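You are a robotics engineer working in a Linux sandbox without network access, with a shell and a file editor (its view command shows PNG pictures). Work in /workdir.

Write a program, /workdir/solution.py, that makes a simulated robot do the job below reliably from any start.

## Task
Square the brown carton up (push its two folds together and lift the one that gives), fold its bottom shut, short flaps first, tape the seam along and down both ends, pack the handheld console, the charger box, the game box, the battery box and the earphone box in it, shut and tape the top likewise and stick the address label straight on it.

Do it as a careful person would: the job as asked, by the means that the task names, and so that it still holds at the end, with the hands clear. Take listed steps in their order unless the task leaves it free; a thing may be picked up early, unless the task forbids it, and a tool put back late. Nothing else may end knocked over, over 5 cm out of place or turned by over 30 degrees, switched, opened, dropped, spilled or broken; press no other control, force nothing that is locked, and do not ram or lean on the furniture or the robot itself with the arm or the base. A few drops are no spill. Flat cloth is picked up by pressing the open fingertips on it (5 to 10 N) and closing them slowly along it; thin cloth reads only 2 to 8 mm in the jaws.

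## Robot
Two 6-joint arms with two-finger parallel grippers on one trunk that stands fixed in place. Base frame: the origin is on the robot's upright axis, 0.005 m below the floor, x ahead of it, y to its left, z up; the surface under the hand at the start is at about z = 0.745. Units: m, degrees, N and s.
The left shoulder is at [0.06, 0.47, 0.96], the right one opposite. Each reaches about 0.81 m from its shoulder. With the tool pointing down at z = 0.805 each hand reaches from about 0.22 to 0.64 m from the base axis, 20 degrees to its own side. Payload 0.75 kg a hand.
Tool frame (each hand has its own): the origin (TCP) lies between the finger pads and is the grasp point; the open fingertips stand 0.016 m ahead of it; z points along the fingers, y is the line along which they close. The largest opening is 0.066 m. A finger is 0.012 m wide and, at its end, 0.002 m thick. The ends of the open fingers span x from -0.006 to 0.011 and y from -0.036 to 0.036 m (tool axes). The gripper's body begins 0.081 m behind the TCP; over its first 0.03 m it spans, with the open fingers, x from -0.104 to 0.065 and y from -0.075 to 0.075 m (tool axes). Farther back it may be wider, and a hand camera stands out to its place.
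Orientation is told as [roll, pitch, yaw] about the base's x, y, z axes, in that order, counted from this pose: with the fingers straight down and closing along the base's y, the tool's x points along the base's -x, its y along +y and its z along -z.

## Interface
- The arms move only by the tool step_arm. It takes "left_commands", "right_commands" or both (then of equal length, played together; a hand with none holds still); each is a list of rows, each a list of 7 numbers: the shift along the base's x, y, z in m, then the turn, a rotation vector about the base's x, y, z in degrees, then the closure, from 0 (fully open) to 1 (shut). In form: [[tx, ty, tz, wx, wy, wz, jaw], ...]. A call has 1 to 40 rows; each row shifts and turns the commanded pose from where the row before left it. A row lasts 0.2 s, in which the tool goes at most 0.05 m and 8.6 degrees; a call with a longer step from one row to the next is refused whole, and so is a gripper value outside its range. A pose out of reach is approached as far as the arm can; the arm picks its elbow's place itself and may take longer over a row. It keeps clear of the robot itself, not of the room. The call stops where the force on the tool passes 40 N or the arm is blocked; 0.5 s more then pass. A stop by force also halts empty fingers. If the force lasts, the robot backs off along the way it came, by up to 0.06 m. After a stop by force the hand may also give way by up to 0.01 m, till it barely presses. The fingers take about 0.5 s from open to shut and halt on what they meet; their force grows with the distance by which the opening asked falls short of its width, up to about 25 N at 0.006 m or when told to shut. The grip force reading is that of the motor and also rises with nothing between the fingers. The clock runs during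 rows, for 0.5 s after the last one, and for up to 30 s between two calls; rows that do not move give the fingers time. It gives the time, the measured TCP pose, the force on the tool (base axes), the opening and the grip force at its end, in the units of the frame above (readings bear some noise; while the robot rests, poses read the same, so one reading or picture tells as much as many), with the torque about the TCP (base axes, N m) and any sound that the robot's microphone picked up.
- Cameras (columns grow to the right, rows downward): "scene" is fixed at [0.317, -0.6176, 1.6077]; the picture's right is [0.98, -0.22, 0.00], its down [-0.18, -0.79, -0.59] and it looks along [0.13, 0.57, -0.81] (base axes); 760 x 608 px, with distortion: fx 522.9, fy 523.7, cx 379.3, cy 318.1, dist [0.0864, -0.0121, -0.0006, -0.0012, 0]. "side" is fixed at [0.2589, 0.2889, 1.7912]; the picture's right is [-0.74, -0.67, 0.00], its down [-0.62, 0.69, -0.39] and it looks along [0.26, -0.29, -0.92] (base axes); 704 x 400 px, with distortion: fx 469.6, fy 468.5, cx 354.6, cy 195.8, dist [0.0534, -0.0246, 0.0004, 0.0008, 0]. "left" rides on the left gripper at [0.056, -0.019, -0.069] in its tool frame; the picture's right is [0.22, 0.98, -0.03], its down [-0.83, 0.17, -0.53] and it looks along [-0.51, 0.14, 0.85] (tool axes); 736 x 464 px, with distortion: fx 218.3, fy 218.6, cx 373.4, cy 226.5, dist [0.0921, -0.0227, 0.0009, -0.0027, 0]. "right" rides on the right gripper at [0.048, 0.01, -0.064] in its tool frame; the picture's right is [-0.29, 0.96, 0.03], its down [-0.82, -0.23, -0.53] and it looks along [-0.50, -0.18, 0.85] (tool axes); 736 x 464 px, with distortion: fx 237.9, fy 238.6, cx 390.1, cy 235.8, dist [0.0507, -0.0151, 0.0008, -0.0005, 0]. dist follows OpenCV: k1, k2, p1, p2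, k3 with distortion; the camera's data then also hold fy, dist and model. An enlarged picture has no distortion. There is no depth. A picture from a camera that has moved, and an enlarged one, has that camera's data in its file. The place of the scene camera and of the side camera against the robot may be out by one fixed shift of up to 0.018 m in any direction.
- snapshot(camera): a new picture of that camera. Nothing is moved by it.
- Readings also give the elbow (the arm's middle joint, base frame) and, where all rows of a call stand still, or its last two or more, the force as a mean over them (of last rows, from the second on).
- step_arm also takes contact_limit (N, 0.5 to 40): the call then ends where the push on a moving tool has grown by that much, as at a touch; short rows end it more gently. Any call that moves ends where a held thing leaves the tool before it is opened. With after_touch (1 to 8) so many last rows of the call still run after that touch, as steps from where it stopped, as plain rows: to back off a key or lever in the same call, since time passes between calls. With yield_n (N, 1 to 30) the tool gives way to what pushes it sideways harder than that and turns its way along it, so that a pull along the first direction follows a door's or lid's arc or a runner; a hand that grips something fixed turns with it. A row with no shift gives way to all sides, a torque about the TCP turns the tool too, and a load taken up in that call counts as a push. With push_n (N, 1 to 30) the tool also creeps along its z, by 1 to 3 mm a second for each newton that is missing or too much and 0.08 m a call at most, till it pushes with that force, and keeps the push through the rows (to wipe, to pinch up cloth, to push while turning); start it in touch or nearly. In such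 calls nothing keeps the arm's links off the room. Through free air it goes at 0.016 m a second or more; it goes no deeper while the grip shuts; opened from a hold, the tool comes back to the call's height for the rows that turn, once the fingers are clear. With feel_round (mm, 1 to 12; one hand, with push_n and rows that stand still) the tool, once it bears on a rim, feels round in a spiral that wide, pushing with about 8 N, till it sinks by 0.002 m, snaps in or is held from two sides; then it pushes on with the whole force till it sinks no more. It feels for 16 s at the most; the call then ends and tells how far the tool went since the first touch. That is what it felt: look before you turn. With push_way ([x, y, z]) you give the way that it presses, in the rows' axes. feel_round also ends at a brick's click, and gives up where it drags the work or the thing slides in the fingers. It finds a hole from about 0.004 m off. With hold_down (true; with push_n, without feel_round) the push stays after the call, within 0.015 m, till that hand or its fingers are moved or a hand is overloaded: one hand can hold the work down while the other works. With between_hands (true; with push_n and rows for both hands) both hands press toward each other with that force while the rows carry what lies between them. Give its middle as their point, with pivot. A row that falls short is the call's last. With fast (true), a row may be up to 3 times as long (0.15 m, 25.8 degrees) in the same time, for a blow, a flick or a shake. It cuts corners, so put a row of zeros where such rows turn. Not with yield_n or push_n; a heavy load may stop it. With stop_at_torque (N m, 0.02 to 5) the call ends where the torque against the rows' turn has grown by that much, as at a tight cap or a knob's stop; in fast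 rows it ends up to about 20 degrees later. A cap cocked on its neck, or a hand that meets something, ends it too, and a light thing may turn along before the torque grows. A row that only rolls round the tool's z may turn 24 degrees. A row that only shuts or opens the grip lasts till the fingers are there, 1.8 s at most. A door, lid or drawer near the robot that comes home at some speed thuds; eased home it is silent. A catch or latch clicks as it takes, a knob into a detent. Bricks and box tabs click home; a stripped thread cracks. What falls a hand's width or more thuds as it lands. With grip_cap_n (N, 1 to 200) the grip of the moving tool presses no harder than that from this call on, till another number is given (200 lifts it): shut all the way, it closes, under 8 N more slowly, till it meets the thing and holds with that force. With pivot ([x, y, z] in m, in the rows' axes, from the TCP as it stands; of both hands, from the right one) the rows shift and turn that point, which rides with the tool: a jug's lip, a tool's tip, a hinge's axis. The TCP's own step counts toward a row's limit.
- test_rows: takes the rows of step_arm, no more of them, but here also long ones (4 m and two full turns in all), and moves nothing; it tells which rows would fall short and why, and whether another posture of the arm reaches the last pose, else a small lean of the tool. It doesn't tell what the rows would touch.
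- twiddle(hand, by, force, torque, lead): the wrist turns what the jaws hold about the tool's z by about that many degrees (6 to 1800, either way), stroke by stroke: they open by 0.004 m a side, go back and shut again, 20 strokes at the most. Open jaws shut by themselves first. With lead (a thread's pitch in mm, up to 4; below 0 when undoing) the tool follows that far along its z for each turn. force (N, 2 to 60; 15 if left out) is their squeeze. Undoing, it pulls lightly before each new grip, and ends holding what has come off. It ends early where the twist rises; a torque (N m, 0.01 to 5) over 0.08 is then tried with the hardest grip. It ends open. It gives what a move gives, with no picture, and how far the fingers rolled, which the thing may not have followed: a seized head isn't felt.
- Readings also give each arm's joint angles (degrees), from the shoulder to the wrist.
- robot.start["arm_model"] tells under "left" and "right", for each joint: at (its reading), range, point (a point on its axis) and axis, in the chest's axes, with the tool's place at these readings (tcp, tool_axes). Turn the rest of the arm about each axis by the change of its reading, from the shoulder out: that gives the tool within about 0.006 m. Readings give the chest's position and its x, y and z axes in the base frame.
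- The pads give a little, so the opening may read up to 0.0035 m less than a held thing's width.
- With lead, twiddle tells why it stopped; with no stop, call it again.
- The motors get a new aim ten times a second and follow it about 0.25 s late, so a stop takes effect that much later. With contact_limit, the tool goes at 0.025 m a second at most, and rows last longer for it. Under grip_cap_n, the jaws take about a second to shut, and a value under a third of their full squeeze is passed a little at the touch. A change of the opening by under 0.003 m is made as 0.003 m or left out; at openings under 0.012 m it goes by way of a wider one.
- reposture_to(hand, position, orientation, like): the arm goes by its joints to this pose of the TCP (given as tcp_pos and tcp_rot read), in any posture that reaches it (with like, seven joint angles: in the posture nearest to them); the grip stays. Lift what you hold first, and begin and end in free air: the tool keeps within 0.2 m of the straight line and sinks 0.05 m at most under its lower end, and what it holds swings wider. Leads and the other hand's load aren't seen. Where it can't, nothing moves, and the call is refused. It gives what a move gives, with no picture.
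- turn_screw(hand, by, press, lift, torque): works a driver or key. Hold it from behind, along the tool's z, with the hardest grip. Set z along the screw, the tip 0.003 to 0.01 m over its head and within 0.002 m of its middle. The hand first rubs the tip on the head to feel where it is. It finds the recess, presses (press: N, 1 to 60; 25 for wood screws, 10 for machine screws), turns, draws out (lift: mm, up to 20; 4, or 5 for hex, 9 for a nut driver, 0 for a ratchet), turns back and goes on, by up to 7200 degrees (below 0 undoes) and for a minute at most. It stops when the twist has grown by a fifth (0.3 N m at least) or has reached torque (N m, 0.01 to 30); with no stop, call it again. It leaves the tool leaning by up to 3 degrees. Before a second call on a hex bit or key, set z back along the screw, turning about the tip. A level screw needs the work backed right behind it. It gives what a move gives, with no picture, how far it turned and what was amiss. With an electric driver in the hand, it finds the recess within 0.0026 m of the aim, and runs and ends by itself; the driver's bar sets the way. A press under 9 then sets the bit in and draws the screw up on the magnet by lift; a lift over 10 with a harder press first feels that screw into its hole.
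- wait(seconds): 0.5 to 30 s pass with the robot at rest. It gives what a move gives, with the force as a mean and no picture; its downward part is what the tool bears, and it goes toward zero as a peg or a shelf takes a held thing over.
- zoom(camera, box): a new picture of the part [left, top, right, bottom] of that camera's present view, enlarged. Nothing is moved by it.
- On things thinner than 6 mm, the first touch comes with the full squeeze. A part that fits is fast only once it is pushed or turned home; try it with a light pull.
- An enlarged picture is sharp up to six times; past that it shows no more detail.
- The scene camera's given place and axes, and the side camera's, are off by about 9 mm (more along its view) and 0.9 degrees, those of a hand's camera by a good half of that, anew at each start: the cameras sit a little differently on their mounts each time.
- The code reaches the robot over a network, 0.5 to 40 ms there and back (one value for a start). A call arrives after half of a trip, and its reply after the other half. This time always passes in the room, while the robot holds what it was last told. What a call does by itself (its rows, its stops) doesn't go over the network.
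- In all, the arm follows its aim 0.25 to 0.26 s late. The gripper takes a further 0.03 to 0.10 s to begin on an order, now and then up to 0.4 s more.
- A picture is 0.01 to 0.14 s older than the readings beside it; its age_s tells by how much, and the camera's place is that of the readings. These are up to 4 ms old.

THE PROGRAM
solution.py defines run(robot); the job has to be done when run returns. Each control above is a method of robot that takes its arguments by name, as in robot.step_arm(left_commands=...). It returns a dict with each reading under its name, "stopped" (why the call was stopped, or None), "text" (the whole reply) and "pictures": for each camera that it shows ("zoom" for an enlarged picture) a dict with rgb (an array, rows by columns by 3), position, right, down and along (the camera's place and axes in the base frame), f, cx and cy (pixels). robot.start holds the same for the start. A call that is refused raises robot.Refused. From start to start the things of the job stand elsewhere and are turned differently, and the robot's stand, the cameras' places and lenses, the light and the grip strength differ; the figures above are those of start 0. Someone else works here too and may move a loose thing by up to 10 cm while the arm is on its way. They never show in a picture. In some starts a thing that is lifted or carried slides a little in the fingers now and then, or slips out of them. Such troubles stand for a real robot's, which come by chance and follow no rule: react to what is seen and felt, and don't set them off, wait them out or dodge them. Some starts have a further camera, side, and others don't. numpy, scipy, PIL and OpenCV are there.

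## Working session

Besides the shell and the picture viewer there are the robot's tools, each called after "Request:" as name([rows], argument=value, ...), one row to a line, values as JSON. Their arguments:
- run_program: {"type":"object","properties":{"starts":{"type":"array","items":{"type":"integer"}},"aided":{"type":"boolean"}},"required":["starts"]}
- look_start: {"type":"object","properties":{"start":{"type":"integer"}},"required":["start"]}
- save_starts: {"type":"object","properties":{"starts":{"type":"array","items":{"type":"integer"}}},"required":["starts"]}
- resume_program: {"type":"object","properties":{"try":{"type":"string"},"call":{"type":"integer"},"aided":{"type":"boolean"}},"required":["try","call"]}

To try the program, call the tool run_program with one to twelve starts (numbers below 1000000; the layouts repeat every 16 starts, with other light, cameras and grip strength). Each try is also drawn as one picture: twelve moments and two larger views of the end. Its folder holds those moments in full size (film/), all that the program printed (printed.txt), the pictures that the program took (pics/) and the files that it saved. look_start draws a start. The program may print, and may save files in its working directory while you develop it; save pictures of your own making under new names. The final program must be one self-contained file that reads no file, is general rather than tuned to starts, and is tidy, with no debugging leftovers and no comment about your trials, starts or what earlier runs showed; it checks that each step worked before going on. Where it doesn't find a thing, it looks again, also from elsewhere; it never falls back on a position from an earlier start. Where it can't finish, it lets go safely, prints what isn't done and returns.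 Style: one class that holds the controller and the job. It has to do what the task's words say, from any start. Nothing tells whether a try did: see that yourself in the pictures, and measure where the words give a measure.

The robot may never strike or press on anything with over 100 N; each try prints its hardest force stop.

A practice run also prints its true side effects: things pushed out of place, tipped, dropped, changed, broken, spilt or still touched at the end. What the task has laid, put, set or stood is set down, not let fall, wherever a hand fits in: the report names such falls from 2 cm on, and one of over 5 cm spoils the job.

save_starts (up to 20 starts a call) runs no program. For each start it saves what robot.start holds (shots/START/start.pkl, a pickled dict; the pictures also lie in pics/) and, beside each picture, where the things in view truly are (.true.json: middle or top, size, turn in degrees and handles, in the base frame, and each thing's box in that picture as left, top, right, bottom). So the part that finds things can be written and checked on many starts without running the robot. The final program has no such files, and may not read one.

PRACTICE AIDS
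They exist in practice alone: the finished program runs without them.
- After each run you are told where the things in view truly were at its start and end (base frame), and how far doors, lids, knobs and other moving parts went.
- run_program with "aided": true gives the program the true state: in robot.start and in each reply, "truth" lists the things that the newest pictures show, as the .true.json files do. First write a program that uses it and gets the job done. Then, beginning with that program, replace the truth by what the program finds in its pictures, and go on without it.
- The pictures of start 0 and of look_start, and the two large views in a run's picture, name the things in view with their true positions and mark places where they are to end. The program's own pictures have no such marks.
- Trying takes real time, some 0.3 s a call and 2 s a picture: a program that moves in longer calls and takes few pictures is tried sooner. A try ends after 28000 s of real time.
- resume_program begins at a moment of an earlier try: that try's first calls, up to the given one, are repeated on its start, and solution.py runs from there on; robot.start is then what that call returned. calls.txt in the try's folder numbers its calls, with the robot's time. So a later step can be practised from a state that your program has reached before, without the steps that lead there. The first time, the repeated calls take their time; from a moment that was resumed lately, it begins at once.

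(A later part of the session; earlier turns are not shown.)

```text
truly, parts that move: brown carton right bottom flap turns from 90 (shut) to 0 (open) degrees: -0 at the start, -0 to 140.7 on the way, 89.7 at the end; brown carton back bottom flap turns from 90 (shut) to 0 (open) degrees: 0 at the start, -2.7 to 90.3 on the way, 90 at the end; brown carton right wall turns from 90 (shut) to 0 (open) degrees: 2 at the start, 2 to 135 on the way, 89.2 at the end; brown carton back wall turns from 90 (shut) to 0 (open) degrees: 178 at the start, 45 to 178 on the way, 90.8 at the end; brown carton left bottom flap turns from 90 (shut) to 0 (open) degrees: 0 at the start, 0 to 141.2 on the way, 89.7 at the end; brown carton front bottom flap turns from 90 (shut) to 0 (open) degrees: 0 at the start, -1.3 to 90.3 on the way, 90 at the end; brown carton left wall turns from 90 (shut) to 0 (open) degrees: 2 at the start, 2 to 89.7 on the way, 89.2 at the end; brown carton right top flap turns from 90 (shut) to 0 (open) degrees: -0 at the start, -0 to 141.2 on the way, 89.9 at the end
The carton is packed, taped and labelled.

start 960011: the program ran to its end; ended at 990 s after 553 calls; force stops 0; side effects: none; picture: runs/140_start960011/film.png
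truly, at the start (base frame, m): brown carton middle [0.381, 0.1, 0.736], turned -90.0 degrees; handheld console middle [0.709, 0.311, 0.752], turned -112.0 degrees; brown carton inside top [0.336, 0.1, 0.813], turned -90.0 degrees; charger box middle [0.627, 0.412, 0.758], turned 138.0 degrees; game box middle [0.57, 0.315, 0.751], turned 171.0 degrees; battery box middle [0.541, 0.457, 0.752], turned 17.0 degrees; earphone box middle [0.489, 0.376, 0.755], turned -109.0 degrees; address label middle [0.339, -0.36, 0.818], turned -92.0 degrees; brown carton back bottom flap middle [0.291, -0.05, 0.745], turned to 0.0 degrees (shut 90.0, open 0.0); brown carton right bottom flap middle [0.295, -0.085, 0.739], turned to -0.0 degrees (shut 90.0, open 0.0); brown carton back wall middle [0.38, -0.05, 0.745], turned to 178.0 degrees (shut 90.0, open 0.0); brown carton front bottom flap middle [0.292, 0.1, 0.736], turned to 0.0 degrees (shut 90.0, open 0.0); brown carton left bottom flap middle [0.296, 0.135, 0.743], turned to 0.0 degrees (shut 90.0, open 0.0); brown carton left wall middle [0.381, 0.135, 0.743], turned to 2.0 degrees (shut 90.0, open 0.0); brown carton back top flap middle [0.469, -0.051, 0.745], turned to 0.0 degrees (shut 90.0, open 0.0); brown carton left top flap middle [0.466, 0.134, 0.743], turned to 0.0 degrees (shut 90.0, open 0.0)
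truly, at the end (base frame, m): brown carton middle [0.512, 0.039, 0.787], turned -68.0 degrees; handheld console middle [0.414, 0.073, 0.751], turned -159.0 degrees; brown carton inside top [0.441, 0.01, 0.742], turned -68.0 degrees; charger box middle [0.413, -0.011, 0.754], turned -158.0 degrees; game box middle [0.498, -0.046, 0.75], turned -158.0 degrees; battery box middle [0.478, 0.025, 0.747], turned 22.0 degrees; earphone box middle [0.477, 0.024, 0.769], turned -67.0 degrees; address label middle [0.415, 0.0, 0.839], turned -158.0 degrees; brown carton left top flap middle [0.414, 0.078, 0.834], turned to 90.0 degrees (shut 90.0, open 0.0); brown carton left wall middle [0.399, 0.113, 0.787], turned to 89.3 degrees (shut 90.0, open 0.0); brown carton back top flap middle [0.405, -0.006, 0.837], turned to 90.3 degrees (shut 90.0, open 0.0); brown carton front top flap middle [0.476, 0.025, 0.837], turned to 90.2 degrees (shut 90.0, open 0.0); brown carton back wall middle [0.37, -0.02, 0.787], turned to 90.7 degrees (shut 90.0, open 0.0); brown carton left bottom flap middle [0.414, 0.078, 0.74], turned to 89.7 degrees (shut 90.0, open 0.0); brown carton right top flap middle [0.468, -0.059, 0.834], turned to 90.0 degrees (shut 90.0, open 0.0); brown carton back bottom flap middle [0.405, -0.006, 0.736], turned to 90.0 degrees (shut 90.0, open 0.0)
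truly, parts that move: brown carton back bottom flap turns from 90 (shut) to 0 (open) degrees: 0 at the start, -2.7 to 90.3 on the way, 90 at the end; brown carton right bottom flap turns from 90 (shut) to 0 (open) degrees: -0 at the start, -0 to 141 on the way, 89.7 at the end; brown carton back wall turns from 90 (shut) to 0 (open) degrees: 178 at the start, 45 to 178 on the way, 90.7 at the end; brown carton front bottom flap turns from 90 (shut) to 0 (open) degrees: 0 at the start, 0 to 90.3 on the way, 90 at the end; brown carton left bottom flap turns from 90 (shut) to 0 (open) degrees: 0 at the start, 0 to 141.6 on the way, 89.7 at the end; brown carton left wall turns from 90 (shut) to 0 (open) degrees: 2 at the start, 2 to 90 on the way, 89.3 at the end; brown carton back top flap turns from 90 (shut) to 0 (open) degrees: 0 at the start, -105.1 to 90.3 on the way, 90.3 at the end; brown carton left top flap turns from 90 (shut) to 0 (open) degrees: 0 at the start, -2.7 to 141.5 on the way, 90 at the end
The carton is packed, taped and labelled.

start 960012: the program ran to its end; ended at 995 s after 545 calls; force stops 0; side effects: none; picture: runs/140_start960012/film.png
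truly, at the start (base frame, m): brown carton middle [0.41, 0.163, 0.746], turned -71.0 degrees; handheld console middle [0.452, 0.543, 0.762], turned -89.0 degrees; brown carton inside top [0.368, 0.148, 0.822], turned -71.0 degrees; charger box middle [0.362, 0.587, 0.768], turned -131.0 degrees; game box middle [0.354, 0.485, 0.76], turned 161.0 degrees; battery box middle [0.258, 0.606, 0.761], turned -165.0 degrees; earphone box middle [0.245, 0.485, 0.764], turned 23.0 degrees; address label middle [0.408, -0.341, 0.827], turned -72.0 degrees; brown carton back bottom flap middle [0.376, -0.008, 0.755], turned to 0.0 degrees (shut 90.0, open 0.0); brown carton front bottom flap middle [0.326, 0.133, 0.746], turned to 0.0 degrees (shut 90.0, open 0.0); brown carton right bottom flap middle [0.391, -0.04, 0.748], turned to -0.0 degrees (shut 90.0, open 0.0); brown carton left bottom flap middle [0.318, 0.168, 0.752], turned to 0.0 degrees (shut 90.0, open 0.0); brown carton back wall middle [0.46, 0.021, 0.755], turned to 178.0 degrees (shut 90.0, open 0.0); brown carton right wall middle [0.471, -0.012, 0.748], turned to 2.0 degrees (shut 90.0, open 0.0); brown carton left wall middle [0.399, 0.196, 0.752], turned to 2.0 degrees (shut 90.0, open 0.0); black job board middle [0.349, 0.531, 0.748], turned 93.0 degrees
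truly, at the end (base frame, m): brown carton middle [0.513, 0.036, 0.796], turned -68.0 degrees; handheld console middle [0.413, 0.068, 0.761], turned 20.0 degrees; brown carton inside top [0.442, 0.008, 0.752], turned -68.0 degrees; charger box middle [0.411, -0.014, 0.764], turned 22.0 degrees; game box middle [0.496, -0.048, 0.76], turned -157.0 degrees; battery box middle [0.477, 0.021, 0.757], turned -160.0 degrees; earphone box middle [0.477, 0.022, 0.779], turned 21.0 degrees; address label middle [0.416, -0.002, 0.849], turned -158.0 degrees; brown carton left top flap middle [0.414, 0.076, 0.843], turned to 89.9 degrees (shut 90.0, open 0.0); brown carton left wall middle [0.4, 0.111, 0.796], turned to 89.8 degrees (shut 90.0, open 0.0); brown carton back top flap middle [0.406, -0.007, 0.847], turned to 90.2 degrees (shut 90.0, open 0.0); brown carton front top flap middle [0.477, 0.022, 0.847], turned to 90.2 degrees (shut 90.0, open 0.0); brown carton back wall middle [0.37, -0.022, 0.796], turned to 90.2 degrees (shut 90.0, open 0.0); brown carton left bottom flap middle [0.414, 0.076, 0.749], turned to 89.7 degrees (shut 90.0, open 0.0); brown carton right top flap middle [0.469, -0.061, 0.843], turned to 89.9 degrees (shut 90.0, open 0.0); brown carton back bottom flap middle [0.406, -0.007, 0.746], turned to 90.0 degrees (shut 90.0, open 0.0)
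truly, parts that move: brown carton back bottom flap turns from 90 (shut) to 0 (open) degrees: 0 at the start, -2.6 to 90.3 on the way, 90 at the end; brown carton front bottom flap turns from 90 (shut) to 0 (open) degrees: 0 at the start, -0.8 to 90.3 on the way, 90 at the end; brown carton right bottom flap turns from 90 (shut) to 0 (open) degrees: -0 at the start, -0 to 141 on the way, 89.7 at the end; brown carton left bottom flap turns from 90 (shut) to 0 (open) degrees: 0 at the start, 0 to 140.9 on the way, 89.7 at the end; brown carton back wall turns from 90 (shut) to 0 (open) degrees: 178 at the start, 45 to 178 on the way, 90.2 at the end; brown carton right wall turns from 90 (shut) to 0 (open) degrees: 2 at the start, 2 to 135 on the way, 89.8 at the end; brown carton left wall turns from 90 (shut) to 0 (open) degrees: 2 at the start, 2 to 89.9 on the way, 89.8 at the end; brown carton left top flap turns from 90 (shut) to 0 (open) degrees: 0 at the start, 0 to 141.4 on the way, 89.9 at the end
The carton is packed, taped and labelled.

start 960014: the program ran to its end; ended at 1053 s after 592 calls; force stops 0; side effects: none; picture: runs/140_start960014/film.png
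truly, at the start (base frame, m): brown carton middle [0.462, 0.116, 0.737], turned -96.0 degrees; handheld console middle [0.514, 0.419, 0.753], turned -110.0 degrees; brown carton inside top [0.418, 0.121, 0.814], turned -96.0 degrees; charger box middle [0.588, 0.404, 0.762], turned 67.0 degrees; game box middle [0.607, 0.512, 0.753], turned 5.0 degrees; battery box middle [0.705, 0.376, 0.754], turned 57.0 degrees; earphone box middle [0.705, 0.504, 0.758], turned 64.0 degrees; address label middle [0.341, -0.365, 0.819], turned -101.0 degrees; brown carton back bottom flap middle [0.358, -0.023, 0.746], turned to 0.0 degrees (shut 90.0, open 0.0); brown carton back wall middle [0.446, -0.033, 0.746], turned to 178.0 degrees (shut 90.0, open 0.0); brown carton front bottom flap middle [0.374, 0.126, 0.737], turned to 0.0 degrees (shut 90.0, open 0.0); brown carton back top flap middle [0.534, -0.043, 0.746], turned to 0.0 degrees (shut 90.0, open 0.0); brown carton left bottom flap middle [0.382, 0.16, 0.744], turned to 0.0 degrees (shut 90.0, open 0.0); brown carton left wall middle [0.466, 0.151, 0.744], turned to 2.0 degrees (shut 90.0, open 0.0); red tape gun middle [0.421, -0.26, 0.772], turned -11.0 degrees; brown carton front top flap middle [0.551, 0.106, 0.737], turned to 0.0 degrees (shut 90.0, open 0.0)
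truly, at the end (base frame, m): brown carton middle [0.512, 0.039, 0.788], turned -67.0 degrees; handheld console middle [0.412, 0.07, 0.753], turned 22.0 degrees; brown carton inside top [0.441, 0.009, 0.743], turned -67.0 degrees; charger box middle [0.413, -0.01, 0.757], turned 23.0 degrees; game box middle [0.499, -0.047, 0.752], turned 20.0 degrees; battery box middle [0.481, 0.02, 0.75], turned 23.0 degrees; earphone box middle [0.473, 0.02, 0.775], turned -157.0 degrees; address label middle [0.416, -0.002, 0.84], turned -157.0 degrees; brown carton left top flap middle [0.413, 0.076, 0.835], turned to 90.0 degrees (shut 90.0, open 0.0); brown carton left wall middle [0.398, 0.111, 0.788], turned to 89.0 degrees (shut 90.0, open 0.0); brown carton front top flap middle [0.476, 0.024, 0.838], turned to 90.2 degrees (shut 90.0, open 0.0); brown carton back top flap middle [0.406, -0.008, 0.838], turned to 90.3 degrees (shut 90.0, open 0.0); brown carton left bottom flap middle [0.413, 0.076, 0.741], turned to 89.7 degrees (shut 90.0, open 0.0); brown carton back wall middle [0.371, -0.023, 0.788], turned to 91.0 degrees (shut 90.0, open 0.0); brown carton right top flap middle [0.469, -0.06, 0.835], turned to 90.0 degrees (shut 90.0, open 0.0); label feeder middle [0.367, -0.37, 0.781], turned -101.0 degrees
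truly, parts that move: brown carton back bottom flap turns from 90 (shut) to 0 (open) degrees: 0 at the start, -1.9 to 90.3 on the way, 90 at the end; brown carton back wall turns from 90 (shut) to 0 (open) degrees: 178 at the start, 45 to 178 on the way, 91 at the end; brown carton front bottom flap turns from 90 (shut) to 0 (open) degrees: 0 at the start, 0 to 90.3 on the way, 90 at the end; brown carton back top flap turns from 90 (shut) to 0 (open) degrees: 0 at the start, -102.4 to 90.3 on the way, 90.3 at the end; brown carton left bottom flap turns from 90 (shut) to 0 (open) degrees: 0 at the start, 0 to 141.7 on the way, 89.7 at the end; brown carton left wall turns from 90 (shut) to 0 (open) degrees: 2 at the start, 2 to 89.9 on the way, 89 at the end; brown carton front top flap turns from 90 (shut) to 0 (open) degrees: 0 at the start, -109.2 to 90.3 on the way, 90.2 at the end; brown carton left top flap turns from 90 (shut) to 0 (open) degrees: 0 at the start, 0 to 141.2 on the way, 90 at the end
The carton is packed, taped and labelled.
```

```bash
cd /workdir && ls && ls runs | tail -20 && diff -r tmp/src_128 src | head -200
```

```text
__pycache__
dev
pics
runs
shots
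solution.py
src
start0
tmp
tools
136_start720005
136_start720007
136_start720010
136_start720011
136_start720012
137_start720005
138_start720005
139_start720005
140_start960000
140_start960001
140_start960003
140_start960004
140_start960005
140_start960006
140_start960007
140_start960009
140_start960010
140_start960011
140_start960012
140_start960014
diff -r tmp/src_128/a2_sight.py src/a2_sight.py
203a204,209
> def paleness(view, places, card):
>     """How many times as much blue some places show as those on brown card."""
>     blues = [np.percentile(resample(view, points)[0][..., 2], 60) + 15 for points in (places, card)]
>     return blues[0] / blues[1]
> 
> 
diff -r tmp/src_128/c_see.py src/c_see.py
76a77,90
>     def see_short_flaps(self):
>         """Finds the carton and its short flaps. From one place a folded flap may seem to stand, so then its free edge is sought from several."""
>         def free_edge(index, rows):
>             lines, plates = carton_shape(rows, self.table, self.rim)
>             return lines[:, [4 * index + 2]], plates
> 
>         angles = range(0, 90, 20)
>         self.see_carton(short=angles)
>         for index in 4 + np.flatnonzero(self.carton[4:6] < 78):
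>             views = [view for views, _ in self.looks(self.on_table(self.carton, 0.12)[0], 0.2, BOTH_EYES) for view in views]
>             guesses = [np.r_[self.carton[:index], angle, self.carton[index + 1:]] for angle in angles]
>             fits = [fit(views, partial(free_edge, index), guess, np.repeat([0.003, 1.5, 11, 11], 2)) for guess in guesses]
>             self.carton[index] = max(fits, key=lambda fitted: fitted[1])[0][index]
> 
88c102
<             if lying > 0.14:
---
>             if lying > 0.13:
102c116
<         self.taped[self.rim] = bool(np.nanmin(np.fmax(*contrasts)) > 0.2)
---
>         self.taped[self.rim] = bool(np.nanmin(np.fmax(*contrasts)) > 0.15)
diff -r tmp/src_128/d_job.py src/d_job.py
18c18,20
<         """The aim of nearly shut fingertips on a level surface; they lean out as far as the reach needs, and toward an obstacle."""
---
>         """The aim of nearly shut fingertips on a level surface; they lean out as far as the reach needs, and toward an obstacle.
> 
>         Near the shoulder they lean in, lest the folded arm wedge itself as it drags outward."""
20c22
<         return Aim(place, facing(unit(reach), np.interp(np.linalg.norm(reach), (0.47, 0.68, 0.74), (0, 38, 52))), 0.75, -force * Z)
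---
>         return Aim(place, facing(unit(reach), np.interp(np.linalg.norm(reach), (0.22, 0.47, 0.68, 0.74), (-25, 0, 38, 52))), 0.75, -force * Z)
320a323,324
>         """Lays the gun back, a little farther from the label feeder: it may have turned in the grip, which brings the fingers lower."""
>         self.gun[:3] += 0.005 * level(self.gun[2])[1]
386,387c390,393
<         """Bends the long flaps far out, to make room for the hand."""
<         def pulling(angle, radius=0.058):
---
>         """Bends the long flaps far out, to make room for the hand.
> 
>         The light carton slides and turns at the first touch, so the fingers reach well in and turn it back."""
>         def pulling(angle, clear=0.0):
389,390c395,397
<             return [Aim(middle + 0.006 * e + SHORT / 2 * way + radius * lean(Z, way, angle), tool(lean(-Z, side * e, 33) + out * across, across), 1)
<                     for way, side, out in ((across, 1, 0.32), (-across, -1, 0.1))]
---
>             return [Aim(middle + (0.006 - side * max(angle, 0) / 10000) * e + SHORT / 2 * way + max(radius, clear) * lean(Z, way, angle),
>                         tool(lean(-Z, side * e, 33) + out * across, across), 1)
>                     for way, side, out, radius in ((across, 1, 0.32, 0.053), (-across, -1, 0.1, 0.049))]
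394c401
<         self.together([pulling(angle) for angle in np.linspace(-22, 112, 11)], speed=0.08)
---
>         self.together([pulling(angle) for angle in np.linspace(-27, 116, 12)], speed=0.08)
543c550
<         at = self.on_table(spot, height)[0]
---
>         at, top = self.on_table(spot, height)[0], np.insert(outline(self.carton, (LONG - 0.03, SHORT - 0.03)), 2, self.table + self.rim, 1)
546c553,554
<             if score > 0.3:
---
>             face = label_shape(found[None])[1][0]
>             if score > 0.18 and any(paleness(view, 0.8 * face + 0.2 * face.mean((0, 1)), top[None]) > 1.45 for view in views):
582c590
<             yield f"fold the {end}'s short flaps", until(self.fold_short_flaps, see_short, lambda: all(np.sort(self.carton[4:6]) > (60, 78)), "a short flap stays up")
---
>             yield f"fold the {end}'s short flaps", until(self.fold_short_flaps, self.see_short_flaps, lambda: all(np.sort(self.carton[4:6]) > (60, 78)), "a short flap stays up")
587c595
<         see_short, see_long = partial(self.see_carton, short=range(0, 90, 20)), partial(self.see_carton, long=range(-60, 60, 22))
---
>         see_long = partial(self.see_carton, long=range(-60, 60, 22))
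```

```bash
cd /workdir; cat tools/final.sh tools/build.sh tools/res.sh; cat tmp/splay_probe.txt
```

```text
#!/bin/bash
cd /workdir; cat src/a_head.py src/a2_sight.py src/b_core.py src/c_see.py src/d_job.py > solution.py; printf '\n\ndef run(robot):\n    Job(robot).run()\n' >> solution.py; python3 -m py_compile solution.py && wc -l solution.py
#!/bin/bash
# build.sh 'python lines for run(robot)'  -> solution.py with harness
cd /workdir; cat src/a_head.py src/a2_sight.py src/b_core.py src/c_see.py src/d_job.py dev/harness.py > solution.py; echo "def run(robot):" >> solution.py; echo "$1" | sed 's/^/    /' >> solution.py
#!/bin/bash
# res.sh RUN STAGE [LAST] : build for resuming; prints call number
cd /workdir; L=None; [ -n "$3" ] && L="'$3'"; tools/build.sh "s=Aided(robot,'$1/$2'); s.chunk=${CHUNK:-0}; ${PRE:-pass}; drive(s,chain(s),'$2',$L,[n for n,_ in chain(s)])"; grep "== $2 " runs/$1/log.txt
s=Aided(robot,'136_start720005/splay'); s.stage='splay'; s.chunk=2; s.verbose=True
def show(hands):
    s.verbose=False; s.shoot('side'); s.shoot('scene'); s.verbose=True; c=s.true_carton(); m,e,l=s.on_table(c,s.rim)
    print(r(c[[0,2,6,7]],[1e3,1,1,1]), *[(r(np.array([l*k,Z])@(s.pose(h).place-m)-[SHORT/2,0],1e3), r(s.force(h)[::2])) for h,k in (('left',1),('right',-1))])
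s.show=show; fly=s.fly
def quiet(*a,**k):
    s.verbose=False; s.chunk=0; fly(*a,**k); s.verbose=True; s.chunk=2
s.fly=quiet; s.splay_long_flaps()
```

```bash
cd /workdir && sed -n 383,412p src/d_job.py; ls runs/140_start960005 runs/140_start960005/film; tail -5 runs/140_start960005/printed.txt; tail -60 runs/140_start960005/calls.txt | cut -c1-150
```

```text
        self.together([rolled(start, 66, 0.113), rolled(start, 66, 0.113, 0, 20), rolled(start, 66, 0.13, 0, 20)], speed=0.05)
        self.together([rolled(end, roll, 0.15, 0, 20) for roll in range(51, -25, -15)], spin=25)
        self.together([rolled(end, -24, 0.081, 0, 20), rolled(end, -24, 0.081), rolled(end, -24, 0.081, 0.012), rolled(end, -20, 0.11, 0.025)], speed=0.05)
        self.fly(*rolled(end, -10, 0.21, 0.04))
        self.sleeve = np.r_[end + 0.012 * X, 90]

    def splay_long_flaps(self):
        """Bends the long flaps far out, to make room for the hand.

        The light carton slides and turns at the first touch, so the fingers reach well in and turn it back."""
        def pulling(angle, clear=0.0):
            middle, e, across = self.on_table(self.carton, self.rim + 0.002)
            return [Aim(middle + (0.006 - side * max(angle, 0) / 10000) * e + SHORT / 2 * way + max(radius, clear) * lean(Z, way, angle),
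                        tool(lean(-Z, side * e, 33) + out * across, across), 1)
                    for way, side, out, radius in ((across, 1, 0.32, 0.053), (-across, -1, 0.1, 0.049))]

        self.bring_to(ABREAST, 1.4)
        self.fly(*pulling(-12, 0.11))
        self.together([pulling(angle) for angle in np.linspace(-27, 116, 12)], speed=0.08)
        self.call("wait", seconds=8)
        self.together([pulling(angle) for angle in (100, 70, 40)] + [pulling(20, 0.12)])
        self.carton[6:] = -65

    def grasp_height(self, name):
        """How far above an item's foot the fingertips take it."""
        return max(0.006, size_of(name, self.items[name])[2] - 0.016)

    def gap_to_others(self, name, points):
        return min((outside(item, size_of(other, item), points).min() for other, item in self.items.items() if other != name), default=1)

runs/140_start960005:
calls.txt
film
film.png
pics
printed.txt
solution.py

runs/140_start960005/film:
00_0s.png
01_25s.png
02_51s.png
03_97s.png
04_122s.png
05_158s.png
06_203s.png
07_263s.png
08_337s.png
09_423s.png
10_531s.png
11_643s.png
Stopped because a long flap stays up. Not done: spread the top flaps, find the items, pack them, fold the top's short flaps, turn the top's seam toward the gun, fold the top's long flaps, tape the top, stick the label on, put the gun back.
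271 501.0 s wait
272 503.4 s step_arm
273 508.7 s step_arm
274 508.8 s snapshot
275 508.8 s snapshot
276 508.8 s zoom
277 508.8 s zoom
278 516.8 s step_arm
279 520.8 s step_arm
280 522.5 s step_arm
281 525.6 s step_arm
282 525.7 s snapshot
283 525.7 s snapshot
284 525.7 s zoom
285 525.8 s zoom
286 531.5 s step_arm
287 535.0 s step_arm
288 543.5 s wait
289 546.0 s step_arm
290 551.3 s step_arm
291 551.3 s snapshot
292 551.4 s snapshot
293 551.4 s zoom
294 551.4 s zoom
295 558.9 s step_arm
296 562.8 s step_arm
297 564.6 s step_arm
298 567.5 s step_arm
299 567.5 s snapshot
300 567.6 s snapshot
301 567.6 s zoom
302 567.6 s zoom
303 573.5 s step_arm
304 577.0 s step_arm
305 585.5 s wait
306 587.9 s step_arm
307 593.2 s step_arm
308 593.2 s snapshot
309 593.2 s snapshot
310 593.3 s zoom
311 593.3 s zoom
312 601.4 s step_arm
313 605.4 s step_arm
314 607.1 s step_arm
315 610.1 s step_arm
316 610.1 s snapshot
317 610.1 s snapshot
318 610.1 s zoom
319 610.2 s zoom
320 616.0 s step_arm
321 619.6 s step_arm
322 628.1 s wait
323 630.5 s step_arm
324 635.8 s step_arm
325 635.8 s snapshot
326 635.9 s snapshot
327 635.9 s zoom
328 635.9 s zoom
329 641.6 s step_arm
330 642.9 s step_arm
```

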